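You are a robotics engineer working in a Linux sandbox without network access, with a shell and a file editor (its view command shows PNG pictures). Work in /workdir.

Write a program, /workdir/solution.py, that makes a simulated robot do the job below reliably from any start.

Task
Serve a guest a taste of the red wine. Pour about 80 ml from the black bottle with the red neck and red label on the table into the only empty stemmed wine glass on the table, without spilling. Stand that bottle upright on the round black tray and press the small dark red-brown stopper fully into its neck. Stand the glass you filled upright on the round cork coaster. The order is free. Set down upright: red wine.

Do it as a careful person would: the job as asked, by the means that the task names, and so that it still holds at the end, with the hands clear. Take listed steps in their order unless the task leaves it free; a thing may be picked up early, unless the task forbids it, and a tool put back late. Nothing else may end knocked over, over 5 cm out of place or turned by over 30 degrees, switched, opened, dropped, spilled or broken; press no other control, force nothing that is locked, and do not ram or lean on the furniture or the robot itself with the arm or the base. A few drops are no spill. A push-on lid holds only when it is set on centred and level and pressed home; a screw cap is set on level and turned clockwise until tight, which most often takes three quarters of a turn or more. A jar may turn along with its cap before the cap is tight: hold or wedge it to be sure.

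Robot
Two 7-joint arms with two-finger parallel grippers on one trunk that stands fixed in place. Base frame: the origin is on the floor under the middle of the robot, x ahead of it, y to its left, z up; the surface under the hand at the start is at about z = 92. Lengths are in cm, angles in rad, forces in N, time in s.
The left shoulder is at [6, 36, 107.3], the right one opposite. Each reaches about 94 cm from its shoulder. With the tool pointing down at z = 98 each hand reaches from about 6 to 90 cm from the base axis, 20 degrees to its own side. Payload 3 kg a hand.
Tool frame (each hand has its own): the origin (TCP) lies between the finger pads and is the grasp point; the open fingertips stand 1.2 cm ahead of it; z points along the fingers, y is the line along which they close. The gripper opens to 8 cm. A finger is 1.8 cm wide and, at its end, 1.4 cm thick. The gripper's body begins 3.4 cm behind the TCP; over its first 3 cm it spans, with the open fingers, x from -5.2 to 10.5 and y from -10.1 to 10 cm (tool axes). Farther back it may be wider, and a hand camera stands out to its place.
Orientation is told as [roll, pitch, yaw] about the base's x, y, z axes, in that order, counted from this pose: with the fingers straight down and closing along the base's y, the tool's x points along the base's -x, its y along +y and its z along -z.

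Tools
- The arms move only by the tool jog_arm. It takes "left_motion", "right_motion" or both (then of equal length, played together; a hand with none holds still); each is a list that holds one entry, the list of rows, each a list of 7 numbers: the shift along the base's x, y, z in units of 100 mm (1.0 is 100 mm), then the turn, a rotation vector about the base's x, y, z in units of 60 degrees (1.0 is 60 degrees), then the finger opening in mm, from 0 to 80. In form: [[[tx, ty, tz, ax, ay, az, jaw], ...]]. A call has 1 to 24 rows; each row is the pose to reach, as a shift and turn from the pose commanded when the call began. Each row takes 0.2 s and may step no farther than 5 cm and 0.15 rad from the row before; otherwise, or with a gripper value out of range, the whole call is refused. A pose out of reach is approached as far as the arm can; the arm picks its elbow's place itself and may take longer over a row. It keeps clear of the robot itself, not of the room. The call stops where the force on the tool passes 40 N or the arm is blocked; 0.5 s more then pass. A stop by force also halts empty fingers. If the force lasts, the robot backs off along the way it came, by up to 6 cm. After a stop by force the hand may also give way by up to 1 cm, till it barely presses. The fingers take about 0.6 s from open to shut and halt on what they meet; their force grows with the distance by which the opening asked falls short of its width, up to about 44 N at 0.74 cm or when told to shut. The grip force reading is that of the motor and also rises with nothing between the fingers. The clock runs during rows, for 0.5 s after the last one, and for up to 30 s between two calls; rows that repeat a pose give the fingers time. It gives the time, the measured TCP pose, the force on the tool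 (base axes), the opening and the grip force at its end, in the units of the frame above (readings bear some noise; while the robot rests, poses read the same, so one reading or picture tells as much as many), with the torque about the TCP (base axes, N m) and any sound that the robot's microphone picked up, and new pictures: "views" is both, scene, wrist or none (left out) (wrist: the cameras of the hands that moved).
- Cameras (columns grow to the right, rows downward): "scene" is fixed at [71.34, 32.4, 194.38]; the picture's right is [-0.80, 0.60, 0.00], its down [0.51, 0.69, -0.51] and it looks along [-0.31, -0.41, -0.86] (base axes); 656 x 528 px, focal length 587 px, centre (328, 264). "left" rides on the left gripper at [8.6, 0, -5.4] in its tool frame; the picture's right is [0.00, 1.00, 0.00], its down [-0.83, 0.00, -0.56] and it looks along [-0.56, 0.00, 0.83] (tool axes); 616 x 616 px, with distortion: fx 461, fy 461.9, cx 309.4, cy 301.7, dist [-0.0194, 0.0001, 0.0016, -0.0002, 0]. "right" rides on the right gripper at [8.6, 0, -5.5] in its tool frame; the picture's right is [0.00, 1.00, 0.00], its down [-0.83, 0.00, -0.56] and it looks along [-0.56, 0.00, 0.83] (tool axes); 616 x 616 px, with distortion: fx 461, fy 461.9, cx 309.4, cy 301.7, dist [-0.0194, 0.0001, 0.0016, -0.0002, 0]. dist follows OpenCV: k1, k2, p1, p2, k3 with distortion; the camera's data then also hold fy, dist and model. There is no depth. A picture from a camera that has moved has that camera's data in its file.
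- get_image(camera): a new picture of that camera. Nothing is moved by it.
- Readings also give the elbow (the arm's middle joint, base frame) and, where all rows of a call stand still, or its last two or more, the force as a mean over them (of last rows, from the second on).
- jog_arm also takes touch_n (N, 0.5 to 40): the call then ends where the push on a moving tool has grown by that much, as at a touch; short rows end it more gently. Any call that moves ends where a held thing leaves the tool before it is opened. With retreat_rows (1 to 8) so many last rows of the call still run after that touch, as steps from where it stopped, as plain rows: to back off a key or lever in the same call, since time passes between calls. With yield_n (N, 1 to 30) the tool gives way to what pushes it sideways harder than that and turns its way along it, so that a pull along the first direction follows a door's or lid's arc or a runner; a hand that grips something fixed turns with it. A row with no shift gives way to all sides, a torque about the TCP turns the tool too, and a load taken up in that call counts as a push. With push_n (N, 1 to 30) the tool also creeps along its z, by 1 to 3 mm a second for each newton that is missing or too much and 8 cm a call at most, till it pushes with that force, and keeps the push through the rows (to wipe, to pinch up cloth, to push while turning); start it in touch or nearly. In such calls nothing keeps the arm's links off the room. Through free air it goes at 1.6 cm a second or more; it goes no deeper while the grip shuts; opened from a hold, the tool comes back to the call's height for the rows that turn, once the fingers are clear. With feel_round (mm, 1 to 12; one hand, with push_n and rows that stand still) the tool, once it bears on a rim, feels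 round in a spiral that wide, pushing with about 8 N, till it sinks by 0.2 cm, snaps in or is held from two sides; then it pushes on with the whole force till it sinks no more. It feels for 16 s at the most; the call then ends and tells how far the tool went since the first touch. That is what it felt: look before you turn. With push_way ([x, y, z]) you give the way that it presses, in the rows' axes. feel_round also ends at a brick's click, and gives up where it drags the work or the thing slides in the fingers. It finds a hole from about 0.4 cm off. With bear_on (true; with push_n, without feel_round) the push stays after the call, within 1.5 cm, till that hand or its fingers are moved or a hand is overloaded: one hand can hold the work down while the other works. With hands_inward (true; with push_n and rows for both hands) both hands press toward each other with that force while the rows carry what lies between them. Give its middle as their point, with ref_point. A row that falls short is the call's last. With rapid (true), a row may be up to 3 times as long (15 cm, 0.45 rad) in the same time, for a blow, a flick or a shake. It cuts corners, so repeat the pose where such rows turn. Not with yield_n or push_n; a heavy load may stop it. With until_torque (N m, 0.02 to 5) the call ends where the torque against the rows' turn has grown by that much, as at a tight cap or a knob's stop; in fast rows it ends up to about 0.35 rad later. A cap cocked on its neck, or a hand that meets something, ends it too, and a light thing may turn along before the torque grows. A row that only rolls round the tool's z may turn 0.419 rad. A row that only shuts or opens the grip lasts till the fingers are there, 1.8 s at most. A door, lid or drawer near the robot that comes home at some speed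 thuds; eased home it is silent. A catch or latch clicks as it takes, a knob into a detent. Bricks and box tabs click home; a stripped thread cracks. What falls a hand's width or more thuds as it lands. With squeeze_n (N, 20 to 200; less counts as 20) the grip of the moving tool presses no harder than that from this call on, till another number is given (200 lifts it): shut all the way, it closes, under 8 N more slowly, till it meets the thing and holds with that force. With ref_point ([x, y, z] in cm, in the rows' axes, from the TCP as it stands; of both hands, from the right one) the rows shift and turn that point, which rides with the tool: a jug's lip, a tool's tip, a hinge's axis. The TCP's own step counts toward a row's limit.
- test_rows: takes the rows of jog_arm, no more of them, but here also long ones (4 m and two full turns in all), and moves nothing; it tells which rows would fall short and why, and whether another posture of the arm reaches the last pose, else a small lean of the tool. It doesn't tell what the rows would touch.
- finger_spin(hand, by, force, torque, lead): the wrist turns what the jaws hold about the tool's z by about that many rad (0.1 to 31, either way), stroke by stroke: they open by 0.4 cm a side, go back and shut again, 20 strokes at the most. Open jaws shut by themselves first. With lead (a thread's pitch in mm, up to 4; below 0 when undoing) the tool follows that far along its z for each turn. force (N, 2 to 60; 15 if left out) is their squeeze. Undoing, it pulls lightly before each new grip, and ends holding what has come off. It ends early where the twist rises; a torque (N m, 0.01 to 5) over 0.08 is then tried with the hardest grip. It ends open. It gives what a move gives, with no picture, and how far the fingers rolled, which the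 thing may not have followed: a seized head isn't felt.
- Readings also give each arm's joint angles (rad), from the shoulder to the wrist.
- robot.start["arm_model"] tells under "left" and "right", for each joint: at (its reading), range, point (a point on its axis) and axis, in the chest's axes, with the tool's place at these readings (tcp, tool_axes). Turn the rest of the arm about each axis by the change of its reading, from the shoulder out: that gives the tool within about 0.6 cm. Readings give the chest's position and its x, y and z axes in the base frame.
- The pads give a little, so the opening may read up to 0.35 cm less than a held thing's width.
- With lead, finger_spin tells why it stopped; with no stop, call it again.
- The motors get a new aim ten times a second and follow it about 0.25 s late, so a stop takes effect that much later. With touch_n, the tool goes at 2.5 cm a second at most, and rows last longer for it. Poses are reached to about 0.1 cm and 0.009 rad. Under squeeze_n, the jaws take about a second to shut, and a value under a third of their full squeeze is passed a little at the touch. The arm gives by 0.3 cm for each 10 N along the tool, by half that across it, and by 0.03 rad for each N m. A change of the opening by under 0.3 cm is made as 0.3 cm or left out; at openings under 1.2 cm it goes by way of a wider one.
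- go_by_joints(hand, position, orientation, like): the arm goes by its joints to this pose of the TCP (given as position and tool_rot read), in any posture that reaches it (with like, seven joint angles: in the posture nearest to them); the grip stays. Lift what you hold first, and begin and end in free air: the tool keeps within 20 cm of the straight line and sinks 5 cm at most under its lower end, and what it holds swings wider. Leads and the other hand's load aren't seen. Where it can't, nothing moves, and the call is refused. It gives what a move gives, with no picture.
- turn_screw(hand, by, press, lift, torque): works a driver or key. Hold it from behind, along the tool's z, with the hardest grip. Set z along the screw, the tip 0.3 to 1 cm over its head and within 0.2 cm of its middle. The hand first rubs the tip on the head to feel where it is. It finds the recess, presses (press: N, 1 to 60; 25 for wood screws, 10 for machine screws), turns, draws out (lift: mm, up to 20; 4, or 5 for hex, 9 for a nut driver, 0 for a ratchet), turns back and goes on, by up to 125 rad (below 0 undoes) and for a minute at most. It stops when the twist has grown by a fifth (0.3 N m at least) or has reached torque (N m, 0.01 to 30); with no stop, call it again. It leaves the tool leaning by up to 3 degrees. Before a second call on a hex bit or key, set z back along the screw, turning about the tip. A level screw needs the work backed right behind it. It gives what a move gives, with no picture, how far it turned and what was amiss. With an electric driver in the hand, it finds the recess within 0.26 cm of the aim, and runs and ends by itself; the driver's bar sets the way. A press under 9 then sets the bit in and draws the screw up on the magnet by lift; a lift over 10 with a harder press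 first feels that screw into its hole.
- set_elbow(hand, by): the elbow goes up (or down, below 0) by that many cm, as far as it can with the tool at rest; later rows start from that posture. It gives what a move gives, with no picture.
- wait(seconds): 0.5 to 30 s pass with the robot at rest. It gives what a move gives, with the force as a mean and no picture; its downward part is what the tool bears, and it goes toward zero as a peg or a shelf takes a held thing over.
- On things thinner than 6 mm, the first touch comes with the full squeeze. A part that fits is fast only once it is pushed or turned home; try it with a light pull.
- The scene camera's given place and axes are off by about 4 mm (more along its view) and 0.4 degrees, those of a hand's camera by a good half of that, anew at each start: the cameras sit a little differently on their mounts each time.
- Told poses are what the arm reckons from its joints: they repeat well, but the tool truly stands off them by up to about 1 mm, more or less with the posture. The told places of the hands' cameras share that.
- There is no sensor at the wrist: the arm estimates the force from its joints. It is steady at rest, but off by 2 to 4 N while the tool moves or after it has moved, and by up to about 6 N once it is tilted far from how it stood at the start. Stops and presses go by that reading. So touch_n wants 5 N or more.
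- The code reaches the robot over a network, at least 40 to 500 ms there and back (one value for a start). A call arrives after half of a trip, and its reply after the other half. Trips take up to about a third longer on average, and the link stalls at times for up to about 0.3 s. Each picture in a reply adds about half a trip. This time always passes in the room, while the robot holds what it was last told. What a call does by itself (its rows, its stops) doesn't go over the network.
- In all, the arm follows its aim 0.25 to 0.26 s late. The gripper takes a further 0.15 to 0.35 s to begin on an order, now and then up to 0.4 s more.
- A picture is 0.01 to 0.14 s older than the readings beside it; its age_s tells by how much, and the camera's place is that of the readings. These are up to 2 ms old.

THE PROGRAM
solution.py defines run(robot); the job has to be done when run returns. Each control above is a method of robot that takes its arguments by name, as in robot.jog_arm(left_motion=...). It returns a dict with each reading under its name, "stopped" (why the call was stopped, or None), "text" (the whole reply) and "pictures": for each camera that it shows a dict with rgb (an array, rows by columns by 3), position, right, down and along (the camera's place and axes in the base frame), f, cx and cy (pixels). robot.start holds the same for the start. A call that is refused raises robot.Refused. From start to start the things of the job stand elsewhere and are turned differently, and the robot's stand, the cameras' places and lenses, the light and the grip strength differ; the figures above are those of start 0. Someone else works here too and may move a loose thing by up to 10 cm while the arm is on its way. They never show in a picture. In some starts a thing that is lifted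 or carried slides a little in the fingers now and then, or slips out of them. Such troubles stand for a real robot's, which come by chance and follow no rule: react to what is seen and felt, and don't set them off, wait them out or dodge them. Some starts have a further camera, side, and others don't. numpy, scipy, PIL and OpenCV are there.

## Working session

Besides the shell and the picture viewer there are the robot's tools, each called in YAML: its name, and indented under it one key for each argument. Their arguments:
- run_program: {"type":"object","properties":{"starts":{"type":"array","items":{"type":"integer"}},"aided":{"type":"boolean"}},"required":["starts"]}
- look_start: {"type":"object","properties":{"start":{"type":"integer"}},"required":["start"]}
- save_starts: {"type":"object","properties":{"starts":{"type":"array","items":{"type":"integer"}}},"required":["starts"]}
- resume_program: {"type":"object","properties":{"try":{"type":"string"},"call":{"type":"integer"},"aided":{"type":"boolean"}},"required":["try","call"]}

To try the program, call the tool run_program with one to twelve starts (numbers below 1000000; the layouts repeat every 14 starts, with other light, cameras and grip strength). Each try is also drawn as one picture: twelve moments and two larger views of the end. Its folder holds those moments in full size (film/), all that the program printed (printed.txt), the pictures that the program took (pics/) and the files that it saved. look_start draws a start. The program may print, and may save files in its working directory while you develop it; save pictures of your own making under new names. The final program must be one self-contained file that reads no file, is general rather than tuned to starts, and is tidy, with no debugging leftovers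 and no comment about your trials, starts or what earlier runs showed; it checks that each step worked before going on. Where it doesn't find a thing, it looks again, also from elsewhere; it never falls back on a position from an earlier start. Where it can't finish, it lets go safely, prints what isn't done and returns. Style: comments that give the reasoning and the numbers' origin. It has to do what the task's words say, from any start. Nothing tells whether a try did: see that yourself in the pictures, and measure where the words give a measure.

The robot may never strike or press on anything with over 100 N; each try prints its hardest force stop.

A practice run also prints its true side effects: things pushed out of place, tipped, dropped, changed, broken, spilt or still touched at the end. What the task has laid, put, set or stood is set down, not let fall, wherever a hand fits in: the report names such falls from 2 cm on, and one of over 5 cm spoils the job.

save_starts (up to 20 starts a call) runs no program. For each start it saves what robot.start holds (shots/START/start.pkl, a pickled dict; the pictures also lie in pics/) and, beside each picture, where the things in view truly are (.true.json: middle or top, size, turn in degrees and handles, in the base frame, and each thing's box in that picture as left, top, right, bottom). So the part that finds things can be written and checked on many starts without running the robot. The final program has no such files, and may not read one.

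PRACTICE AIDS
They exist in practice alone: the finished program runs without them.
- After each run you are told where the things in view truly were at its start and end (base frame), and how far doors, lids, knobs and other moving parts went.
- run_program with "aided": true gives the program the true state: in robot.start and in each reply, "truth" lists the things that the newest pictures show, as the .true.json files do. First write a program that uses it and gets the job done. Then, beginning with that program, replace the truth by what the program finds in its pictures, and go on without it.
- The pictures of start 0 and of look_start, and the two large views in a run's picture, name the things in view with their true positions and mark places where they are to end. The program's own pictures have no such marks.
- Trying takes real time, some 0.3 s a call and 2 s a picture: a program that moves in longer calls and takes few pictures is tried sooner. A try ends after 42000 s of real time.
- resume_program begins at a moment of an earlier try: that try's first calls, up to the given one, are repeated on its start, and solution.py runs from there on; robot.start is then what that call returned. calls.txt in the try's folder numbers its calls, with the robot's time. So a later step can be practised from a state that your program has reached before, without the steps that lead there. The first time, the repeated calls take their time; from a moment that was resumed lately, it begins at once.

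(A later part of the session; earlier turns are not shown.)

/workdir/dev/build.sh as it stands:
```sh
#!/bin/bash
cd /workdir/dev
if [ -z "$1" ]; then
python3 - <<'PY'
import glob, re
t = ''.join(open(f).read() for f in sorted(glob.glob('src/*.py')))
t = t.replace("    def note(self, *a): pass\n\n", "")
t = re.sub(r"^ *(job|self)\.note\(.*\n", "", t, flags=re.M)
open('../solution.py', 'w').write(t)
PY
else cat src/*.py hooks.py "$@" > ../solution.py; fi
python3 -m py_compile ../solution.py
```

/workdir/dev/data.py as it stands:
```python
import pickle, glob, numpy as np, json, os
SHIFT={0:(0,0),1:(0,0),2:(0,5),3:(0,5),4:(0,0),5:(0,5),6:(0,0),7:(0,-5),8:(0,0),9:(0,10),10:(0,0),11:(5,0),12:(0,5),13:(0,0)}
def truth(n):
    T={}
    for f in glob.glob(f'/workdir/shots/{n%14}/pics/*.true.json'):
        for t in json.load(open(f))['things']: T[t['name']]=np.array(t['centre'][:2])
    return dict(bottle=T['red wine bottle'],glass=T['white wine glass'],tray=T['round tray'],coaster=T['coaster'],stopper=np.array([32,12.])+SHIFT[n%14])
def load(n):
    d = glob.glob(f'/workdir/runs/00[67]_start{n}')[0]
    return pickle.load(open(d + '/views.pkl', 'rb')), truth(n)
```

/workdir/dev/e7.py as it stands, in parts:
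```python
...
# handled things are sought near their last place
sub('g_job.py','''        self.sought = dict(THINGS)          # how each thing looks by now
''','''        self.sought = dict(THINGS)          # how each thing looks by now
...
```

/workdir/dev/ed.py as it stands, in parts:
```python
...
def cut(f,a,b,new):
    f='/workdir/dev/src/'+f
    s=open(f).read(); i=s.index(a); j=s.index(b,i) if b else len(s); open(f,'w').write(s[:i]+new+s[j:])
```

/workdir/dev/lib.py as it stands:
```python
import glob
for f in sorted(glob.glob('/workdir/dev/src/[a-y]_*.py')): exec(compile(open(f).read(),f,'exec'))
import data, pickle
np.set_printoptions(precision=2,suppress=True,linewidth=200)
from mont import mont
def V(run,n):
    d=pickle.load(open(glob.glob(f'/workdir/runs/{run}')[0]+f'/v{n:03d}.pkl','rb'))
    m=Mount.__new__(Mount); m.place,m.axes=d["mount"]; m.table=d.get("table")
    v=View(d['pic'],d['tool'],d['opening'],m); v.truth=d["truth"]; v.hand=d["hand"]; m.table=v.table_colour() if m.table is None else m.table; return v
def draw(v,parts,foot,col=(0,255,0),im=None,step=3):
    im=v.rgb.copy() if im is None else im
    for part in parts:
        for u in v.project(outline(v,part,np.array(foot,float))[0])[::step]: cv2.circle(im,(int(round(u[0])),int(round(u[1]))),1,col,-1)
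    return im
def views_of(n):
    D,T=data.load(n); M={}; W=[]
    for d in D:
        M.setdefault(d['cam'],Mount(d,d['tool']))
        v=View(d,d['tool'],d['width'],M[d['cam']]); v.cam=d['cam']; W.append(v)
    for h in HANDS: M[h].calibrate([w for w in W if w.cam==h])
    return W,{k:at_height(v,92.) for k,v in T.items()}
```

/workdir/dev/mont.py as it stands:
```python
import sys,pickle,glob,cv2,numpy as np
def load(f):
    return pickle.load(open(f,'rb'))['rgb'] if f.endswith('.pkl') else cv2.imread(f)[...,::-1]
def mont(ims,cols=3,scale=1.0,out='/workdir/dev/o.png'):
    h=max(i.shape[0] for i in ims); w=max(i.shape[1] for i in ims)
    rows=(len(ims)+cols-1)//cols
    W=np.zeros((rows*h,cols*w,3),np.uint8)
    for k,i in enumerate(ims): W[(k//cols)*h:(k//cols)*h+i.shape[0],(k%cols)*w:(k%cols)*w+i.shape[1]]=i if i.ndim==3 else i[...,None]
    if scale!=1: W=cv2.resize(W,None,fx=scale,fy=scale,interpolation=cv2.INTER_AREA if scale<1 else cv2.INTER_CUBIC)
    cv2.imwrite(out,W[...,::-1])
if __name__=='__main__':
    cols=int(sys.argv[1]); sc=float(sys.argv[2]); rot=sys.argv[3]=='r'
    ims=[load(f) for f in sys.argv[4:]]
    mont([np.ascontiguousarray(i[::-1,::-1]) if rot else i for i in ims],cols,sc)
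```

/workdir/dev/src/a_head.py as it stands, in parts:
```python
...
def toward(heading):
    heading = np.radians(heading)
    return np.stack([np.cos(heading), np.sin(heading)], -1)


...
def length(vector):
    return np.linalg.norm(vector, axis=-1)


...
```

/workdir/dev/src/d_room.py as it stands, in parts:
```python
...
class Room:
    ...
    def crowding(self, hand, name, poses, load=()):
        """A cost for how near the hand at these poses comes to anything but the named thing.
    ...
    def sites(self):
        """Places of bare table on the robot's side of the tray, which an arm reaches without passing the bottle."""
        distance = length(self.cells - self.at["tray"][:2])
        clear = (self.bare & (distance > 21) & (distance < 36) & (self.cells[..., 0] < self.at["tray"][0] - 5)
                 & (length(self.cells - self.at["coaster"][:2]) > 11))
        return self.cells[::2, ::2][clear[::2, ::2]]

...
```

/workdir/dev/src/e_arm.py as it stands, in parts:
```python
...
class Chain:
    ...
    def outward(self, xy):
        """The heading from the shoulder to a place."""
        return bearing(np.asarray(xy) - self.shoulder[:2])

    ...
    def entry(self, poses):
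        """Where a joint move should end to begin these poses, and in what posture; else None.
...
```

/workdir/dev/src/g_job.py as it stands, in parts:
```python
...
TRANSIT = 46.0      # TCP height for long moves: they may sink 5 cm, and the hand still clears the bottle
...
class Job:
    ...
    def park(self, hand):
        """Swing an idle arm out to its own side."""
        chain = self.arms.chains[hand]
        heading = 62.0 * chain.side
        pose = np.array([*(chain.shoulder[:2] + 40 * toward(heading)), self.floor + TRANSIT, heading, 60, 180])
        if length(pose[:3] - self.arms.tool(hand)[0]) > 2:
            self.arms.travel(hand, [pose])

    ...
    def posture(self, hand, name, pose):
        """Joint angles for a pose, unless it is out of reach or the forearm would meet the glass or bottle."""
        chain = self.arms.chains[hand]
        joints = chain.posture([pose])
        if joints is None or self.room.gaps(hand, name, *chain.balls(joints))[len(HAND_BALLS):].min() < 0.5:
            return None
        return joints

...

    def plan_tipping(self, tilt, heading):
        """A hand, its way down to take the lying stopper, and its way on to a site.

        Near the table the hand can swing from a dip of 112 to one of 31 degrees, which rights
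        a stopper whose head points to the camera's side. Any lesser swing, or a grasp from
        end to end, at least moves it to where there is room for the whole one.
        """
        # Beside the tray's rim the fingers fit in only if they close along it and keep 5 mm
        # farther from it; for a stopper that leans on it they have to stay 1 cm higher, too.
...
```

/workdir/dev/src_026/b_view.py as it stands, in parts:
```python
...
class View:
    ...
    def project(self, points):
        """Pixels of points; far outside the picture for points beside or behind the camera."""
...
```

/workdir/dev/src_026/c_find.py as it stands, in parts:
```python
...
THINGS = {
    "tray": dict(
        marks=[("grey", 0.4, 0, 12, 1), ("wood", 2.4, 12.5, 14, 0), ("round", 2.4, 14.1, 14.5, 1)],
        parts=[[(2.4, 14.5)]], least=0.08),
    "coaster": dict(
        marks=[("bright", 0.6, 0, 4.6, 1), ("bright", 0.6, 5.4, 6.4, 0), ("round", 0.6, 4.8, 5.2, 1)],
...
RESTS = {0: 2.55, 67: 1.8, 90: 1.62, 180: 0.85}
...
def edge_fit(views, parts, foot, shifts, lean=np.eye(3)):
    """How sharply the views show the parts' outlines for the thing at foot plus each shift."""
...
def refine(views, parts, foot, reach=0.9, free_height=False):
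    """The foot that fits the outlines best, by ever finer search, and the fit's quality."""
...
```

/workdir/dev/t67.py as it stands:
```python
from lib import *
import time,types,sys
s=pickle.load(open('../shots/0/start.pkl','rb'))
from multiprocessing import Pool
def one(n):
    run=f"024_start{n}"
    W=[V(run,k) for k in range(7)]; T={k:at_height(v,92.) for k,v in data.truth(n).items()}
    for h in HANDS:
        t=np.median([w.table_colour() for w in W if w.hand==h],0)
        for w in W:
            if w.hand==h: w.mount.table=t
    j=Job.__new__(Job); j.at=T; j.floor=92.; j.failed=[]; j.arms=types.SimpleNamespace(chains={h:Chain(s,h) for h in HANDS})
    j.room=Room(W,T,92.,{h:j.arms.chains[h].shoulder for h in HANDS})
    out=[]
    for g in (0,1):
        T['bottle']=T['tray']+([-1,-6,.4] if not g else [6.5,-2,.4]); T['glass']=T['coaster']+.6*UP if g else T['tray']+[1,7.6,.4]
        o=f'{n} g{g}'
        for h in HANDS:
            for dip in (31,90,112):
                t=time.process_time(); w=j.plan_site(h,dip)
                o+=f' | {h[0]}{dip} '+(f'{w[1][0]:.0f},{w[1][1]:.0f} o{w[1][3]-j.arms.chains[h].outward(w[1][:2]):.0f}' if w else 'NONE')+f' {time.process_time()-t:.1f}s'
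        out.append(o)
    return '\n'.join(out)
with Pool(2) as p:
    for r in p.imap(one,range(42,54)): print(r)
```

```bash
cd /workdir/dev; cat > e8.py <<'EOF'
from ed import *
cut('g_job.py','''        chain = self.arms.chains[hand]
        poses = np.array([[*xy, self.floor + RESTS[0]''','''    def plan_tipping''','''        chain, spots = self.arms.chains[hand], []
        for offset in (15, 45, 75, 105, -75):
            poses = np.array([[*xy, self.floor + RESTS[0], chain.outward(xy) + offset * chain.side, dip, 180]
                              for xy in self.room.sites()]).reshape(-1, 6)
            # So low, the arm reaches with its wrist, 20 cm behind the TCP, from 30 to 64 cm off the shoulder.
            wrists = length(poses[:, :2] - 20 * np.cos(np.radians(dip)) * toward(poses[:, 3]) - chain.shoulder[:2])
            poses = poses[(wrists > 30) & (wrists < 64)]
            if len(poses):
                # Straight ahead of the robot, either hand can take it up again.
                costs = self.room.crowding(hand, "stopper", poses) + np.abs(poses[:, 1]) / 10 + abs(offset - 30) / 25
                spots += [(cost, pose) for cost, pose in zip(costs, poses) if cost < 14]
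        for _, pose in sorted(spots, key=lambda spot: spot[0])[::4]:        # neighbours would fail alike
            way = [pose + [0, 0, TRANSIT - RESTS[0], 0, 0, 0], pose + [0, 0, 2, 0, 0, 0]]
            if self.posture(hand, "stopper", pose) is not None and chain.entry(way):
                return way
        return None

''')
EOF
python3 e8.py; python3 t67.py; timeout 400 python3 t63.py | grep -v "k1\|k3" | awk '{print}' | cut -c1-110
```

```text
42 g0 | l31 30,-4 o45 0.1s | l90 30,-4 o45 0.1s | l112 28,20 o45 0.1s | r31 28,20 o-15 0.2s | r90 30,-4 o-45 0.1s | r112 34,-16 o-45 0.1s
42 g1 | l31 30,-4 o45 0.1s | l90 30,-4 o45 0.1s | l112 28,20 o45 0.1s | r31 28,20 o-15 0.2s | r90 30,-4 o-45 0.1s | r112 30,-8 o75 0.6s
43 g0 | l31 30,0 o45 0.1s | l90 30,0 o45 0.1s | l112 28,-4 o45 0.1s | r31 30,0 o-45 0.1s | r90 30,0 o-15 0.1s | r112 28,-8 o-45 0.1s
43 g1 | l31 30,0 o45 0.1s | l90 30,0 o45 0.1s | l112 28,-4 o45 0.1s | r31 30,0 o-45 0.1s | r90 30,0 o-15 0.1s | r112 28,-8 o-45 0.1s
44 g0 | l31 44,-12 o45 0.3s | l90 30,4 o45 0.1s | l112 30,4 o15 0.1s | r31 30,4 o-15 0.1s | r90 30,4 o-15 0.1s | r112 44,-8 o-45 0.1s
44 g1 | l31 28,30 o105 0.3s | l90 28,8 o45 0.1s | l112 28,8 o15 0.1s | r31 28,8 o-45 0.1s | r90 NONE 0.3s | r112 44,-8 o-45 0.1s
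45 g0 | l31 32,0 o45 0.1s | l90 32,0 o45 0.1s | l112 30,-4 o45 0.1s | r31 36,0 o-15 0.1s | r90 32,0 o-15 0.1s | r112 28,-6 o-15 0.1s
45 g1 | l31 32,0 o45 0.1s | l90 32,0 o45 0.1s | l112 30,-4 o45 0.1s | r31 36,0 o-15 0.1s | r90 32,0 o-15 0.1s | r112 28,-6 o-15 0.1s
46 g0 | l31 32,0 o45 0.1s | l90 28,-6 o15 0.1s | l112 28,-6 o15 0.1s | r31 36,0 o-15 0.1s | r90 30,-2 o-45 0.1s | r112 28,-6 o-45 0.1s
46 g1 | l31 32,0 o45 0.1s | l90 28,-6 o15 0.1s | l112 30,-6 o15 0.1s | r31 36,0 o-15 0.1s | r90 30,-2 o-45 0.1s | r112 28,-6 o-45 0.1s
47 g0 | l31 38,-4 o45 0.1s | l90 28,-8 o15 0.1s | l112 30,-8 o45 0.3s | r31 40,-4 o-15 0.1s | r90 36,-6 o-15 0.1s | r112 28,-8 o-15 0.1s
47 g1 | l31 30,-14 o45 0.1s | l90 38,28 o15 0.5s | l112 30,30 o15 0.7s | r31 42,-12 o-45 0.1s | r90 38,-10 o-45 0.1s | r112 36,-10 o-45 0.1s
48 g0 | l31 38,-10 o45 0.1s | l90 38,-8 o45 0.1s | l112 30,26 o15 0.5s | r31 38,-8 o-45 0.1s | r90 38,-10 o-15 0.1s | r112 34,-14 o-45 0.1s
48 g1 | l31 38,34 o75 0.2s | l90 36,22 o15 0.3s | l112 30,26 o15 0.3s | r31 28,20 o-45 0.1s | r90 36,-14 o-45 0.1s | r112 34,-14 o-45 0.1s
49 g0 | l31 36,0 o15 0.1s | l90 36,0 o15 0.1s | l112 34,-2 o15 0.1s | r31 36,0 o-15 0.1s | r90 36,0 o-15 0.1s | r112 32,-4 o-15 0.1s
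49 g1 | l31 36,0 o15 0.1s | l90 36,0 o15 0.1s | l112 34,-2 o15 0.1s | r31 36,0 o-15 0.1s | r90 36,0 o-15 0.1s | r112 32,-4 o-15 0.1s
50 g0 | l31 32,-2 o45 0.1s | l90 30,-4 o45 0.1s | l112 28,-10 o45 0.1s | r31 32,-2 o-45 0.1s | r90 32,-2 o-45 0.1s | r112 28,-14 o-45 0.1s
50 g1 | l31 32,-2 o45 0.1s | l90 30,-4 o45 0.1s | l112 28,-10 o45 0.1s | r31 32,-2 o-45 0.1s | r90 32,-2 o-45 0.1s | r112 32,-18 o-15 0.3s
51 g0 | l31 42,0 o45 0.1s | l90 40,-2 o45 0.1s | l112 38,-4 o45 0.1s | r31 42,0 o-15 0.1s | r90 42,0 o-15 0.1s | r112 38,-4 o-45 0.1s
51 g1 | l31 38,-8 o105 0.1s | l90 40,46 o45 0.7s | l112 32,34 o15 0.2s | r31 40,-12 o-45 0.1s | r90 44,0 o-45 0.1s | r112 40,-4 o-45 0.1s
52 g0 | l31 32,0 o45 0.1s | l90 32,0 o15 0.1s | l112 32,0 o15 0.1s | r31 32,0 o-45 0.1s | r90 32,0 o-15 0.1s | r112 38,-16 o-15 0.1s
52 g1 | l31 38,36 o75 0.2s | l90 40,-10 o45 0.1s | l112 30,30 o15 0.5s | r31 28,20 o-15 0.1s | r90 42,-14 o-45 0.3s | r112 38,-16 o-15 0.1s
53 g0 | l31 36,0 o45 0.1s | l90 32,0 o15 0.1s | l112 32,-2 o45 0.1s | r31 36,0 o-45 0.1s | r90 32,0 o-15 0.1s | r112 32,-6 o-45 0.1s
53 g1 | l31 36,0 o45 0.1s | l90 32,0 o15 0.1s | l112 32,-2 o45 0.1s | r31 36,0 o-45 0.1s | r90 32,0 o-15 0.1s | r112 32,-6 o-45 0.1s
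42 k0 [-16.  11.] r19.0 67 20 left turned 270 z1.8 dip 90>90 at [30. -4.] c5 2.5s
42 k2 [-10. -13.] r16.6 90 40 left turned 191 z1.8 dip 90>112 at [28. 20.] c7 0.7s
42 k0 [-18.  13.] r22.4 90 150 right turned 0 z1.8 dip 100>31 at [28. 20.] c0 2.8s
42 k2 [-15.  -7.] r16.7 67 270 left turned 294 z1.8 dip 90>90 at [30. -4.] c16 0.7s
42 k0 [-20.   9.] r21.4 67 160 right turned 0 z1.8 dip 100>33 at [30. -4.] c0 2.7s
42 k2 [ -2. -16.] r16.6 67 110 right turned 154 z1.8 dip 90>90 at [30. -4.] c14 0.5s
42 k0 [-19.   7.] r20.0 67 80 left turned 0 z1.8 dip 100>33 at [30. -4.] c17 2.8s
44 k0 [-17.   4.] r17.5 90 140 left turned 26 z1.8 dip 90>90 at [30.  4.] c5 1.7s
44 k2 [-14.   8.] r15.6 67 240 left turned 90 z1.8 dip 90>90 at [30.  4.] c35 1.5s
44 k0 [-24.   5.] r24.0 90 250 right turned 0 z1.8 dip 112>31 at [30.  4.] c3 3.4s
44 k2 [-9. 13.] r16.2 0 60 left turned 65 z1.8 dip 90>90 at [30.  4.] c8 0.5s
44 k0 [-26.   6.] r27.1 0 350 right turned 180 z1.8 dip 90>90 at [30.  4.] c0 3.7s
44 k2 [-7. 14.] r15.8 67 270 left turned 206 z1.8 dip 100>100 at [30.  4.] c8 0.5s
44 k0 [-19.   5.] r19.3 0 180 left turned 180 z1.8 dip 90>90 at [30.  4.] c2 4.2s
47 k0 [-23.   4.] r23.7 67 160 right turned 0 z1.8 dip 100>33 at [40. -4.] c0 4.4s
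47 k2 [ -7. -14.] r15.6 67 180 right turned 64 z1.8 dip 100>100 at [28. -8.] c48 0.5s
47 k0 [-20.   7.] r21.5 67 210 right turned 0 z1.8 dip 100>33 at [40. -4.] c2 3.5s
47 k2 [-10.  14.] r16.8 67 210 left turned 270 z1.8 dip 90>90 at [28. -8.] c8 1.0s
47 k0 [-21.   6.] r21.9 0 340 right turned 0 z1.8 dip 90>90 at [36. -6.] c0 3.4s
47 k2 [-13.  10.] r16.2 67 150 left turned 352 z1.8 dip 90>31 at [38. -4.] c8 2.7s
47 k0 [-23.   7.] r23.8 90 230 right turned 0 z1.8 dip 112>31 at [40. -4.] c3 3.7s
49 k0 [-28.   3.] r28.1 67 140 left turned 0 z1.8 dip 90>31 at [36.  0.] c0 3.0s
49 k2 [ -0. -17.] r16.6 67 180 right turned 90 z1.8 dip 100>100 at [32. -4.] c9 1.3s
49 k0 [-22.   3.] r22.4 67 330 left turned 0 z1.8 dip 90>31 at [36.  0.] c0 1.9s
49 k2 [-2. 17.] r16.6 67 300 left turned 157 z1.8 dip 100>100 at [34. -2.] c9 0.4s
49 k0 [-25.   4.] r25.5 0 310 left turned 180 z1.8 dip 90>90 at [36.  0.] c0 2.3s
49 k2 [-15.  -3.] r15.4 67 20 left turned 353 z1.8 dip 100>33 at [36.  0.] c34 1.5s
49 k0 [-29.  -2.] r29.5 67 220 left turned 0 z1.8 dip 100>33 at [36.  0.] c0 2.5s
51 k0 [-25.   0.] r25.0 67 90 right turned 180 z1.8 dip 75>112 at [38. -4.] c3 5.4s
51 k2 [-12. -11.] r16.7 67 150 left turned 72 z1.8 dip 90>90 at [40. -2.] c16 0.8s
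51 k0 [-22.   8.] r23.7 180 140 right turned 90 z1.8 dip 112>31 at [42.  0.] c3 3.5s
51 k2 [-16.  -4.] r16.9 90 260 left turned 294 z1.8 dip 90>90 at [40. -2.] c9 0.7s
51 k0 [-27.   6.] r27.5 90 30 right turned 0 z1.8 dip 90>31 at [42.  0.] c0 4.9s
51 k2 [-14.   8.] r16.3 67 200 left turned 312 z1.8 dip 90>90 at [40. -2.] c16 1.0s
51 k0 [-23.   5.] r23.8 67 40 right turned 0 z1.8 dip 100>33 at [42.  0.] c2 3.7s
53 k0 [-20.  -1.] r20.5 180 110 left turned 90 z1.8 dip 112>31 at [36.  0.] c0 2.4s
53 k2 [-14.  -9.] r16.7 180 350 left turned 224 z1.8 dip 112>31 at [36.  0.] c8 0.5s
53 k0 [-19.   2.] r19.2 67 60 left turned 270 z1.8 dip 90>90 at [32.  0.] c2 2.1s
53 k2 [ -9. -13.] r15.4 67 130 left turned 105 z1.8 dip 90>90 at [32.  0.] c34 0.5s
53 k0 [-20.   0.] r20.3 180 180 left turned 0 z1.8 dip 112>31 at [36.  0.] c1 2.4s
53 k2 [ -4. -15.] r15.5 90 170 right turned 90 z1.8 dip 100>100 at [32. -4.] c47 0.9s
53 k0 [-25.   2.] r24.8 67 170 right turned 0 z1.8 dip 112>45 at [38. -2.] c5 3.1s
```

```bash
cd /workdir/dev; ./build.sh z7.py
```

```text
(no output)
```

run_program:
  starts: [42,43,44,46,47,48,52,53]
  aided: true

```text
start 42: the program ran to its end; ended at 565 s after 284 calls; force stops 0; side effects: none; picture: runs/028_start42/film.png
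truly, at the start (base frame, cm): red wine bottle middle [71.6, -8.0, 108.6], turned -160.0 degrees; white wine glass middle [73.3, 3.6, 102.6], turned -91.0 degrees; round tray middle [50.3, 2.2, 93.2], turned -88.0 degrees; coaster middle [27.5, -27.7, 92.3], turned 16.0 degrees
truly, at the end (base frame, cm): red wine bottle middle [50.1, 2.1, 109.0], turned -140.0 degrees; white wine glass middle [27.7, -27.8, 103.2], turned -106.0 degrees; round tray middle [50.3, 2.2, 93.2], turned -88.0 degrees; coaster middle [27.5, -27.7, 92.3], turned 16.0 degrees
Trouble: the bottle slid 3.4 cm through the fingers.
Trouble: the left hand lost its hold.
Trouble: the left hand lost its hold.
Not done: pouring 80 ml (the glass holds 0 ml).

start 43: the program ran to its end; ended at 545 s after 305 calls; force stops 0; side effects: none; picture: runs/028_start43/film.png
truly, at the start (base frame, cm): red wine bottle middle [69.3, -14.4, 108.6], turned 117.0 degrees; white wine glass middle [75.7, 21.6, 102.6], turned 25.0 degrees; round tray middle [53.2, 8.0, 93.2], turned -90.0 degrees; coaster middle [32.8, -33.7, 92.3], turned 66.0 degrees
truly, at the end (base frame, cm): red wine bottle middle [53.0, 8.1, 109.0], turned 147.0 degrees; white wine glass middle [33.0, -33.7, 103.2], turned 27.0 degrees; round tray middle [53.2, 8.0, 93.2], turned -90.0 degrees; coaster middle [32.8, -33.7, 92.3], turned 65.0 degrees
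truly, parts that move: right table drawer slides from 0 (shut) to 340 (open) mm: 0 at the start, 0 to 0 on the way, 0 at the end
Trouble: test.
Trouble: the right hand lost its hold.
Trouble: no hand can bring the glass to its place.
Not done: pouring 80 ml (the glass holds 0 ml).

start 44: the program ran to its end; ended at 518 s after 288 calls; force stops 0; side effects: none; picture: runs/028_start44/film.png
truly, at the start (base frame, cm): red wine bottle middle [72.9, -25.3, 108.6], turned 119.0 degrees; white wine glass middle [75.1, 23.5, 102.6], turned -114.0 degrees; round tray middle [53.3, 13.0, 93.2], turned -90.0 degrees; coaster middle [31.5, -9.4, 92.3], turned 16.0 degrees
truly, at the end (base frame, cm): red wine bottle middle [52.6, 13.5, 109.0], turned 174.0 degrees; white wine glass middle [31.6, -9.6, 103.2], turned -135.0 degrees; round tray middle [53.3, 13.0, 93.2], turned -90.0 degrees; coaster middle [31.5, -9.4, 92.3], turned 16.0 degrees
Trouble: test.
Trouble: no hand can get at the fallen stopper.
Trouble: no hand can get at the fallen stopper.
Trouble: no hand can get at the fallen stopper.
Trouble: no hand can get at the fallen stopper.
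Trouble: no hand can get at the fallen stopper.
Trouble: no hand can get at the fallen stopper.
Not done: pouring 80 ml (the glass holds 0 ml).
Not done: pressing the stopper in.

start 46: the program ran to its end; ended at 667 s after 310 calls; force stops 0; side effects: none; picture: runs/028_start46/film.png
truly, at the start (base frame, cm): red wine bottle middle [75.7, -30.0, 108.6], turned 93.0 degrees; white wine glass middle [66.1, -11.9, 102.6], turned -97.0 degrees; round tray middle [52.1, 13.6, 93.2], turned -7.0 degrees; coaster middle [32.8, -25.3, 92.3], turned 139.0 degrees; red wine stopper middle [32.0, 12.0, 93.7], turned -90.0 degrees
truly, at the end (base frame, cm): red wine bottle middle [52.5, 13.6, 109.0], turned 152.0 degrees; white wine glass middle [33.1, -25.4, 103.2], turned -86.0 degrees; round tray middle [52.1, 13.6, 93.2], turned -7.0 degrees; coaster middle [32.8, -25.3, 92.3], turned 139.0 degrees
Trouble: the glass isn't to be seen where it was.
Trouble: test.
Trouble: test.
Not done: pouring 80 ml (the glass holds 0 ml).

start 47: the program ran to its end; ended at 679 s after 325 calls; force stops 1, the hardest at 40 N; side effects: none; picture: runs/028_start47/film.png
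truly, at the start (base frame, cm): red wine bottle middle [86.4, -24.0, 108.6], turned 18.0 degrees; white wine glass middle [76.3, 19.1, 102.6], turned -9.0 degrees; round tray middle [53.3, 13.0, 93.2], turned -90.0 degrees; coaster middle [29.8, 5.0, 92.3], turned -130.0 degrees
truly, at the end (base frame, cm): red wine bottle middle [53.3, 12.9, 109.0], turned 61.0 degrees; white wine glass middle [29.8, 4.8, 103.2], turned 0.0 degrees; round tray middle [53.2, 13.0, 93.2], turned -90.0 degrees; coaster middle [29.8, 5.0, 92.3], turned -130.0 degrees; red wine stopper middle [53.3, 12.9, 125.6], turned 139.0 degrees
Trouble: test.
Trouble: test.
Not done: pouring 80 ml (the glass holds 0 ml).

start 48: the program ran to its end; ended at 618 s after 305 calls; force stops 0; side effects: none; picture: runs/028_start48/film.png
truly, at the start (base frame, cm): red wine bottle middle [66.5, -16.3, 108.6], turned -115.0 degrees; white wine glass middle [74.1, 15.4, 102.6], turned 90.0 degrees; round tray middle [53.3, 8.0, 93.2], turned -90.0 degrees; coaster middle [25.7, -5.0, 92.3], turned -57.0 degrees; dark chocolate middle [52.1, -24.9, 93.3], turned 109.0 degrees; dark chocolate middle [50.9, -27.9, 93.3], turned -157.0 degrees; dark chocolate middle [55.1, -26.1, 93.3], turned 23.0 degrees; dark chocolate middle [53.9, -29.1, 93.3], turned -66.0 degrees; small dish middle [53.0, -27.0, 93.0], turned -90.0 degrees
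truly, at the end (base frame, cm): red wine bottle middle [53.3, 7.9, 109.0], turned -91.0 degrees; white wine glass middle [25.7, -5.2, 103.2], turned 73.0 degrees; round tray middle [53.2, 8.0, 93.2], turned -90.0 degrees; coaster middle [25.7, -5.0, 92.3], turned -57.0 degrees; red wine stopper middle [53.3, 7.9, 125.6], turned -5.0 degrees
Trouble: test.
Trouble: test.
Not done: pouring 80 ml (the glass holds 0 ml).

start 52: the program ran to its end; ended at 652 s after 305 calls; force stops 0; side effects: none; picture: runs/028_start52/film.png
truly, at the start (base frame, cm): red wine bottle middle [75.0, -1.8, 108.6], turned -163.0 degrees; white wine glass middle [74.5, 10.6, 102.6], turned 169.0 degrees; round tray middle [53.3, 8.0, 93.2], turned -90.0 degrees; coaster middle [25.9, -10.0, 92.3], turned 151.0 degrees; jar lid middle [51.2, 43.3, 98.1], turned -96.0 degrees
truly, at the end (base frame, cm): red wine bottle middle [53.3, 8.2, 109.0], turned -146.0 degrees; white wine glass middle [26.0, -10.3, 103.2], turned 138.0 degrees; round tray middle [53.2, 8.0, 93.2], turned -90.0 degrees; coaster middle [25.9, -10.0, 92.3], turned 151.0 degrees; red wine stopper middle [53.3, 8.2, 125.6], turned -132.0 degrees
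Trouble: test.
Trouble: test.
Not done: pouring 80 ml (the glass holds 0 ml).

start 53: the program ran to its end; ended at 533 s after 257 calls; force stops 0; side effects: none; picture: runs/028_start53/film.png
truly, at the start (base frame, cm): red wine bottle middle [74.7, -23.2, 108.6], turned 151.0 degrees; white wine glass middle [81.2, 1.8, 102.6], turned -96.0 degrees; round tray middle [57.8, 10.2, 93.2], turned -103.0 degrees; coaster middle [32.0, -33.2, 92.3], turned 31.0 degrees
truly, at the end (base frame, cm): red wine bottle middle [57.8, 9.8, 109.0], turned 177.0 degrees; white wine glass middle [32.0, -33.3, 103.2], turned -128.0 degrees; round tray middle [57.8, 10.2, 93.2], turned -104.0 degrees; coaster middle [32.0, -33.2, 92.3], turned 31.0 degrees
Trouble: test.
Trouble: the left hand lost its hold.
Not done: pouring 80 ml (the glass holds 0 ml).
```

```bash
cd /workdir/runs; echo 44; grep -n "KNOCK\|TROUBLE\|rest" 028_start44/log.txt | cut -c1-130 | head -12; echo 47; grep -n -B7 -A8 "passed\|over 40\|40 N" 028_start47/log.txt | cut -c1-330 | head -50; echo 46; grep -n -B8 -A22 "STEP let_go" 028_start46/log.txt | cut -c1-150| head -44; echo 43; grep -n -B16 -A22 "no hand can" 028_start43/log.txt | cut -c1-150
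```

```text
44
60:   v024 rest [31.98 17.12 92.    0.    0.  ] score 0.710  true [32. 17. 92.  0.]
74:KNOCKED
80:   v029 rest [41.1  16.94 92.4   0.    0.  ] score 0.673  true [31.9 17.  98.1  1. ]
146:   v053 rest [41.12 16.76 92.    0.    0.  ] score 0.688  true [41.5 16.7 91.8 31. ]
147:TROUBLE no hand can get at the fallen stopper
167:   v060 rest [41.12 16.7  92.    0.    0.  ] score 0.699  true [41.5 16.7 91.8 31. ]
168:TROUBLE no hand can get at the fallen stopper
186:   v066 rest [41.07 16.98 92.4   0.    0.  ] score 0.688  true [41.5 16.7 91.8 31. ]
187:TROUBLE no hand can get at the fallen stopper
205:   v072 rest [41.09 16.93 92.4   0.    0.  ] score 0.662  true [41.5 16.7 91.8 31. ]
206:TROUBLE no hand can get at the fallen stopper
226:   v079 rest [41.14 16.7  92.    0.    0.  ] score 0.686  true [41.5 16.7 91.8 31. ]
47
179- 453.2 jog_ r [ 43.05  -8.18 105.77] q[ 0.5 -0.3  0.   2.5  0.5  0.8 -1.3] F[-1. -3.  0.] w8.0    
180-   v056 rest [ 42.82  -7.81  92.   180.     0.  ] score 0.459  true [ 32.  -14.1  98.1   0. ]
181- 461.3 jog_ r [42.8  -7.84 93.77] q[ 0.6 -0.1  0.   2.6  0.7  0.5 -1.6] F[ 0. -2. -0.] w5.5 {'touch_n': 7}   
182- 463.1 jog_ r [42.81 -7.85 93.78] q[ 0.6 -0.1  0.   2.6  0.7  0.5 -1.6] F[ 0. -2. -0.] w3.07 {'squeeze_n': 200}   
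183- 468.3 jog_ r [ 42.96  -8.23 138.01] q[ 0.5 -0.3  0.   1.7  0.3  1.6 -1. ] F[ 1.  0. -2.] w3.07    
184- 471.1 swing2 r ok [ 42.  -12.  138.  -11.3  31.  180. ] q[ 0.9 -0.7  0.   2.2 -0.9  1.2 -1.9] like[ 0.9 -0.7 -0.   2.2 -1.   1.2 -1.9]
185- 476.0 jog_ r [ 42.03 -11.98  96.51] q[ 0.7 -0.2  0.1  2.8 -1.7  0.8 -0.7] F[-0. -1.  2.] w3.07    
186: 478.5 jog_ r [ 42.08 -12.    94.13] q[ 0.7 -0.1  0.1  2.7 -1.8  0.8 -0.6] F[ 1. -1.  2.] w3.07 {'touch_n': 5} stopped in row 10 (right hand): the force on the tool passed its limit at 40 N (the readings are from after the stop); the commanded pose is now the measured one  
187- 481.6 jog_ r [ 42.07 -11.99  94.12] q[ 0.7 -0.1  0.1  2.7 -1.8  0.8 -0.6] F[ 0. -2.  1.] w7.97    
188- 485.3 jog_ r [ 42.02 -12.   138.01] q[ 0.8 -0.7  0.   2.2 -0.9  1.2 -1.9] F[ 2. -0. -1.] w7.97    
189- 487.4 swing2 r ok [ 38.08 -31.61 142.     0.    90.   281.3 ] q[ 0.2 -0.5 -0.   1.6 -0.   2.  -1.2] like[ 0.2 -0.5 -0.   1.6 -0.   2.  -1.2]
190-   v057 rest [ 42.51 -12.12  92.    67.   350.  ] score 0.646  true [ 32.  -14.1  98.1   0. ]
191- 494.8 swing2 r ok [ 42.51 -12.12 138.     0.    90.   190.  ] q[ 0.6 -0.2  0.   1.5  0.   1.9 -2.4] like[ 0.6 -0.2  0.   1.5  0.   1.9 -2.4]
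192- 498.9 jog_ r [ 42.55 -12.1  105.76] q[ 0.6 -0.3  0.   2.4  0.   1.  -2.4] F[ 1. -2.  1.] w7.97    
193-   v058 rest [ 42.33 -12.01  92.    67.   350.  ] score 0.287 NOT FOUND true [ 41.4 -11.8  90.7  67. ]
194- 503.7 jog_ r [ 42.45 -12.19 138.01] q[ 0.6 -0.2  0.   1.5  0.   1.9 -2.4] F[-0. -2. -1.] w7.97    
46
30-   v013 tray [52.01 13.63 92.  ] score 0.247  err [-0.09  0.03  0.  ] 0.0
31-  93.4 jog_ r [ 52.35  21.39 112.99] q[ 0.7  0.3  0.2  1.7 -0.3  0.7 -2.7] F[-0. -1. -2.] w7.35 {'touch_n': 5} stopped in row 15 (right hand): the 
32-  96.2 jog_ r [ 52.34  21.39 112.99] q[ 0.7  0.3  0.2  1.7 -0.3  0.7 -2.7] F[-0. -1. -2.] w8.0    
33-  98.9 jog_ r [ 49.82  18.23 137.93] q[ 0.7  0.3  0.3  1.1 -0.2  1.3 -2.8] F[ 1. -1. -2.] w8.0    
34- 102.4 swing2 r ok [ 53.07 -14.35 142.     0.    90.   267.83] q[ 0.5  0.2 -0.   0.9  0.   2.1 -1.2] like[ 0.4  0.2  0.   0.9 -0.   2.1 -1.2]
35-   v014 tray [52.17 13.44 92.  ] score 0.408  err [ 0.07 -0.16  0.  ] 0.0
36-   v014 glass [52.61 21.51 92.4 ] score 0.010 NOT FOUND err [0.21 0.21 0.  ] 0.0
37-TROUBLE the glass isn't to be seen where it was
38:STEP let_go 103.7 wall 19:41:49
39- 105.8 jog_ r [ 53.02 -14.32 142.03] q[ 0.5  0.2 -0.   0.9  0.   2.1 -1.2] F[ 1.  0. -0.] w8.0    
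40- 107.0 jog_ l [ 24.86  71.35 138.01] q[-1.  -0.7 -0.1  2.1 -0.1  1.2 -3.1] F[-1.  2.  0.] w8.0    
41-STEP survey 107.0 wall 19:41:56
42- 110.6 swing2 r ok [ 24.78 -71.32 138.   -62.    60.   180.  ] q[-1.  -0.7 -0.1  2.1 -0.1  1.2 -3.1] like[-1.  -0.7 -0.   2.1 -0.   1.2 -3.1]
43- 113.5 swing2 l ok [ 42.14  28.6  140.     0.    70.   180.  ] q[ 0.2 -0.6 -0.   1.9 -0.1  1.5 -2.9] like[ 0.2 -0.7  0.   1.9 -0.1  1.5 -2.9]
44- 117.3 swing2 r ok [ 42.14 -17.4  140.     0.    70.   180.  ] q[ 0.5 -0.5  0.1  1.8 -0.1  1.5 -2.6] like[ 0.5 -0.5  0.1  1.8 -0.1  1.5 -2.6]
45- 119.4 swing2 r ok [ 62.14 -21.4  140.     0.    54.   180.  ] q[ 0.3 -0.2  0.   1.7 -0.2  1.1 -2.8] like[ 0.3 -0.2  0.   1.7 -0.2  1.1 -2.8]
46- 122.8 swing2 r ok [ 24.78 -71.32 138.   -62.    60.   180.  ] q[-1.  -0.7 -0.1  2.1 -0.1  1.2 -3.1] like[-1.  -0.7 -0.   2.1 -0.   1.2 -3.1]
47- 125.2 swing2 l ok [ 62.14  28.6  140.     0.    54.   180.  ] q[ 0.2 -0.3 -0.   1.7 -0.1  1.  -3. ] like[ 0.1 -0.3  0.   1.7 -0.1  1.  -3. ]
48- 128.2 swing2 l ok [ 58.14   4.6  140.   -20.    54.   180.  ] q[ 0.5 -0.1  0.   1.6 -0.1  1.1 -2.9] like[ 0.6 -0.1  0.   1.6 -0.1  1.1 -2.9]
49-   v019 tray [52.05 13.66 92.  ] score 0.470  err [-0.05  0.06  0.  ] 0.0
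50-   v019 coaster [ 32.74 -25.24  92.  ] score 0.341  err [-0.06  0.06  0.  ] 0.0
51-   v019 stopper [31.99 11.94 92.  ] score 0.367  err [-0.01 -0.06  0.  ] 0.0
52-   v019 bottle [ 75.68 -29.96  92.  ] score 0.020  err [-0.02  0.04  0.  ] 0.0
53-   v019 glass [52.31 21.45 92.4 ] score 0.047  err [-0.09  0.15  0.  ] 0.0
54-STEP serve 128.2 wall 19:43:01
55- 142.6 swing2 l ok [ 45.5   32.56 142.     0.    90.    70.88] q[ 0.2 -0.3 -0.1  1.5 -0.   2.  -1.1] like[ 0.2 -0.3 -0.1  1.5 -0.   2.  -1.1]
56- 148.2 swing2 r ok [ 65.73 -21.6  138.   -40.05  15.   180.  ] q[ 0.3 -0.1  0.1  1.8 -1.3  1.2 -1.6] like[ 0.4 -0.1  0.1  1.8 -1.3  1.2 -1.6]
57-   v021 bottle [ 75.73 -29.99  92.  ] score 0.205  err [0.03 0.01 0.  ] 0.0
58- 152.7 jog_ r [ 65.73 -21.5  130.55] q[ 0.3 -0.1  0.1  1.9 -1.4  1.1 -1.4] F[ 1. -3.  2.] w8.0    
59-   v022 bottle [ 75.77 -29.95  92.  ] score 0.143  err [0.07 0.05 0.  ] 0.0
60- 157.1 jog_ r [ 72.76 -27.37 121.49] q[ 0.2  0.1  0.1  1.9 -1.5  1.  -1.2] F[ 0. -1.  1.] w8.0    
--
87- 224.0 jog_ l [32.03 12.01 94.8 ] q[ 0.6 -0.3  0.1  2.8  0.2  0.8  0.8] F[-1. -1.  0.] w5.49 {'touch_n': 7}   
88- 226.7 jog_ l [32.03 12.02 94.8 ] q[ 0.6 -0.3  0.1  2.8  0.2  0.8  0.8] F[-1. -1.  0.] w3.17 {'squeeze_n': 200}   
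89- 229.6 jog_ l [ 32.03  11.99 100.83] q[ 0.6 -0.5  0.1  2.7  0.2  1.   0.9] F[-1. -0. -3.] w3.17    
90-   v033 sag [-0.03] score 0.672 
91- 233.4 jog_ l [ 40.33  13.71 100.76] q[ 0.4 -0.4  0.2  2.7 -0.3  0.6  1.1] F[-2. -0. -1.] w3.17    
92- 235.4 jog_ l [ 40.32  13.7  100.75] q[ 0.4 -0.4  0.2  2.7 -0.3  0.6  1.1] F[-2. -1. -0.] w7.96    
93- 240.4 jog_ l [ 40.28  13.56 100.85] q[ 0.5 -0.3  0.   2.5  0.2  1.   0.7] F[-2. -1. -0.] w7.96    
94-KNOCKED
95:STEP let_go 240.4 wall 19:48:13
96- 241.7 jog_ r [ 24.78 -71.28 138.02] q[-1.  -0.7 -0.1  2.1 -0.1  1.2 -3.1] F[ 0. -1.  1.] w8.0    
97- 242.8 jog_ l [ 40.28  13.55 100.85] q[ 0.5 -0.3  0.   2.5  0.2  1.   0.7] F[-2. -1. -0.] w7.96    
98- 246.2 jog_ l [ 40.29  13.6  137.99] q[ 0.5 -0.2 -0.   1.5  0.1  2.   0.9] F[-2.  1. -1.] w7.96    
43
199-   v062 sag [0.04] score 0.506 
200-   v063 sag [0.04] score 0.504 
201- 422.5 jog_ r [ 56.84   4.17 124.12] q[ 0.7 -0.1 -0.   2.1 -1.7  0.6 -1.2] F[ -0.  -2. -13.] w2.91    
202-   v064 tray [53.04  7.87 92.  ] score 0.321  err [-0.16 -0.13  0.  ] 0.0
203- 425.2 jog_ r [ 53.     7.81 124.09] q[ 0.8 -0.1  0.   2.1 -1.7  0.6 -1.2] F[  0.  -2. -13.] w2.91    
204-   v065 tray [53.03  7.88 92.  ] score 0.289  err [-0.17 -0.12  0.  ] 0.0
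205- 429.0 jog_ r [ 53.01   7.82 121.95] q[ 0.8 -0.1  0.1  2.1 -1.8  0.6 -1.2] F[ 1. -2. -9.] w2.91 {'touch_n': 10} stopped in row 9 (right hand): the
206- 431.6 jog_ r [ 53.05   7.85 121.97] q[ 0.8 -0.1  0.1  2.1 -1.8  0.6 -1.1] F[-0. -1. -2.] w7.94    
207- 433.0 jog_ r [ 46.14   6.19 121.89] q[ 0.8 -0.3  0.1  2.3 -1.7  0.6 -1.2] F[ 2. -1. -2.] w7.94    
208- 434.8 jog_ r [ 46.16   6.34 138.03] q[ 0.8 -0.3  0.1  2.  -1.3  0.7 -1.7] F[ 1. -1. -3.] w7.94    
209-   v066 tray [53.02  7.88 92.  ] score 0.273  err [-0.18 -0.12  0.  ] 0.0
210-   v066 bottle [52.98  7.94 92.4 ] score 0.280  err [-0.02 -0.16  0.  ] 0.0
211- 438.9 swing2 l ok [ 24.78  71.32 138.    62.    60.   180.  ] q[-1.  -0.7 -0.1  2.1 -0.1  1.2 -3.1] like[-1.  -0.7 -0.   2.1 -0.   1.2 -3.1]
212- 443.8 swing2 r ok [ 14.43 -55.18 142.     0.    90.   310.4 ] q[-1.2 -0.8  0.   1.8  0.   2.1 -2. ] like[-1.3 -0.8  0.   1.8  0.   2.1 -2.1]
213-   v067 coaster [ 32.75 -33.69  92.  ] score 0.491  err [-0.05  0.01  0.  ] 0.0
214-   v067 glass [ 33.48 -32.9   92.6 ] score 0.052  err [0.58 0.8  0.  ] 0.0
215:TROUBLE no hand can bring the glass to its place
216-STEP let_go 444.8 wall 19:53:07
217- 460.8 jog_ r [ 14.42 -55.19 142.02] q[-1.2 -0.8  0.   1.8  0.   2.1 -2. ] F[ 2. -1. -2.] w7.94    
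218- 461.7 jog_ l [ 24.8   71.31 138.03] q[-1.  -0.7 -0.1  2.1 -0.1  1.2 -3.1] F[-0.  2.  4.] w7.97    
219-STEP survey 461.7 wall 19:53:20
220- 463.9 swing2 r ok [ 24.78 -71.32 138.   -62.    60.   180.  ] q[-1.  -0.7 -0.1  2.1 -0.1  1.2 -3.1] like[-1.  -0.7 -0.   2.1 -0.   1.2 -3.1]
221- 466.8 swing2 l ok [ 42.14  28.6  140.     0.    70.   180.  ] q[ 0.2 -0.6  0.   1.9 -0.1  1.5 -2.9] like[ 0.2 -0.7  0.   1.9 -0.1  1.5 -2.9]
222- 470.1 swing2 r ok [ 42.14 -17.4  140.     0.    70.   180.  ] q[ 0.5 -0.5  0.1  1.8 -0.1  1.5 -2.6] like[ 0.5 -0.5  0.1  1.8 -0.1  1.5 -2.6]
223- 471.6 swing2 r ok [ 62.14 -21.4  140.     0.    54.   180.  ] q[ 0.3 -0.2  0.   1.7 -0.2  1.1 -2.8] like[ 0.3 -0.2  0.   1.7 -0.2  1.1 -2.8]
224- 474.5 swing2 r ok [ 24.78 -71.32 138.   -62.    60.   180.  ] q[-1.  -0.7 -0.1  2.1 -0.1  1.2 -3.1] like[-1.  -0.7 -0.   2.1 -0.   1.2 -3.1]
225- 476.7 swing2 l ok [ 62.14  28.6  140.     0.    54.   180.  ] q[ 0.2 -0.3 -0.   1.7 -0.1  1.  -3. ] like[ 0.1 -0.3  0.   1.7 -0.1  1.  -3. ]
226- 478.2 swing2 l ok [ 58.14   4.6  140.   -20.    54.   180.  ] q[ 0.5 -0.1  0.   1.6 -0.2  1.1 -2.9] like[ 0.6 -0.1  0.   1.6 -0.1  1.1 -2.9]
227-   v072 tray [53.14  8.15 92.  ] score 0.408  err [-0.06  0.15  0.  ] 0.0
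228-   v072 coaster [ 32.76 -33.75  92.  ] score 0.272  err [-0.04 -0.05  0.  ] 0.0
229-   v072 bottle [53.   8.2 92.4] score 0.050  err [-0.   0.1  0. ] 0.0
230-   v072 glass [ 32.81 -33.77  92.6 ] score 0.012 NOT FOUND err [-0.09 -0.07  0.  ] 0.0
231- 489.6 swing2 l ok [ 24.78  71.32 138.    62.    60.   180.  ] q[-1.  -0.7 -0.1  2.1 -0.1  1.2 -3.1] like[-1.  -0.7 -0.   2.1 -0.   1.2 -3.1]
232- 491.9 swing2 r ok [ 16.03 -54.79 142.     0.    90.   308.57] q[-1.3 -0.8  0.1  1.8  0.1  2.1 -2.1] like[-1.2 -0.8  0.1  1.8  0.   2.1 -2.1]
233-   v073 glass [ 33.41 -32.94  92.6 ] score 0.041  err [0.51 0.76 0.  ] 0.0
234-STEP deliver 493.0 wall 19:54:03
235- 497.9 swing2 r ok [ 24.78 -71.32 138.   -62.    60.   180.  ] q[-1.  -0.7 -0.1  2.1 -0.1  1.2 -3.1] like[-1.  -0.7 -0.   2.1 -0.   1.2 -3.1]
236- 502.3 swing2 l ok [ 30.46 -25.51 138.   -53.32  60.   180.  ] q[ 1.2  0.1  0.   1.3 -0.2  1.2 -2.8] like[ 1.2  0.1  0.   1.3 -0.2  1.2 -2.8]
237- 503.7 jog_ l [ 33.41 -32.8  138.03] q[ 1.2  0.6  0.   0.6 -0.2  1.4 -2.9] F[-1.  1.  6.] w7.97    
```

```bash
cd /workdir/dev; for s in ../runs/024_*; do echo $s $(grep " glass \[" $s/log.txt | tail -2 | cut -c1-100 | tr '\n' '|'); done; cat > t68.py <<'EOF'
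from lib import *
v=V('028_start43',67); P=THINGS['glass']['parts']
a=draw(v,P,[33.48,-32.9,92.6]); b=draw(v,P,v.truth['glass'][:3],(255,0,0))
print(v.truth['glass'])
for f in ([33.48,-32.9,92.6],v.truth['glass'][:3]): print([edge_fit([v],[p],np.array(f),np.zeros((1,3))) for p in P], refine([v],P,f,.3))
u=v.project(np.array([33,-33.5,104.])).astype(int); print(u)
mont([cv2.resize(i[max(u[1]-170,0):u[1]+170,u[0]-110:u[0]+110],None,fx=2,fy=2,interpolation=cv2.INTER_CUBIC) for i in (v.rgb,a,b)],3)
EOF
python3 t68.py
```

```text
../runs/024_start42 v236 glass [ 28.17 -21.95 92.6 ] score 0.055 | v251 glass [ 28.28 -21.92 92.6 ] score 0.062 |
../runs/024_start43 v091 glass [ 32.52 -34.23 92.6 ] score 0.094 | v101 glass [ 32.86 -33.55 92.6 ] score 0.038 |
../runs/024_start44 v078 glass [31.53 -9.63 92.6 ] score 0.056 | v088 glass [31.58 -9.64 92.6 ] score 0.062 |
../runs/024_start45 v102 glass [ 31.94 -30.02 92.6 ] score 0.051 | v112 glass [ 32.07 -29.62 92.6 ] score 0.066 |
../runs/024_start46 v093 glass [ 33.01 -25.55 92.6 ] score 0.077 | v103 glass [ 33.29 -25.52 92.6 ] score 0.056 |
../runs/024_start47 v092 glass [29.71 4.47 92.6 ] score 0.076 | v102 glass [29.63 4.32 92.6 ] score 0.068 |
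../runs/024_start48 v079 glass [25.71 -5.2 92.6 ] score 0.059 | v089 glass [25.72 -5.19 92.6 ] score 0.061 |
../runs/024_start49 v075 glass [ 37. -27.72 92.6 ] score 0.070 | v085 glass [ 37.21 -27.64 92.6 ] score 0.104 |
../runs/024_start50 v077 glass [ 26.56 -30.21 92.6 ] score 0.043 | v092 glass [ 26.79 -30.06 92.6 ] score 0.084 |
../runs/024_start51 v071 glass [30.01 4.15 92.6 ] score 0.099 | v081 glass [29.96 4.26 92.6 ] score 0.109 |
../runs/024_start52 v068 glass [ 26.14 -10.26 92.6 ] score 0.062 | v078 glass [ 26.03 -10.51 92.6 ] score 0.065 |
../runs/024_start53 v072 glass [ 32.05 -33.65 92.6 ] score 0.110 | v082 glass [ 32.14 -33.21 92.6 ] score 0.048 |
[ 32.9 -33.7  92.6   0. ]
[array([0.2]), array([0.36]), array([0.34])] (array([ 33.48, -32.9 ,  92.6 ]), np.float64(0.33425616992191937))
[array([0.33]), array([0.41]), array([0.1])] (array([ 32.91, -33.63,  92.6 ]), np.float64(0.3254321809889552))
[309 351]
```

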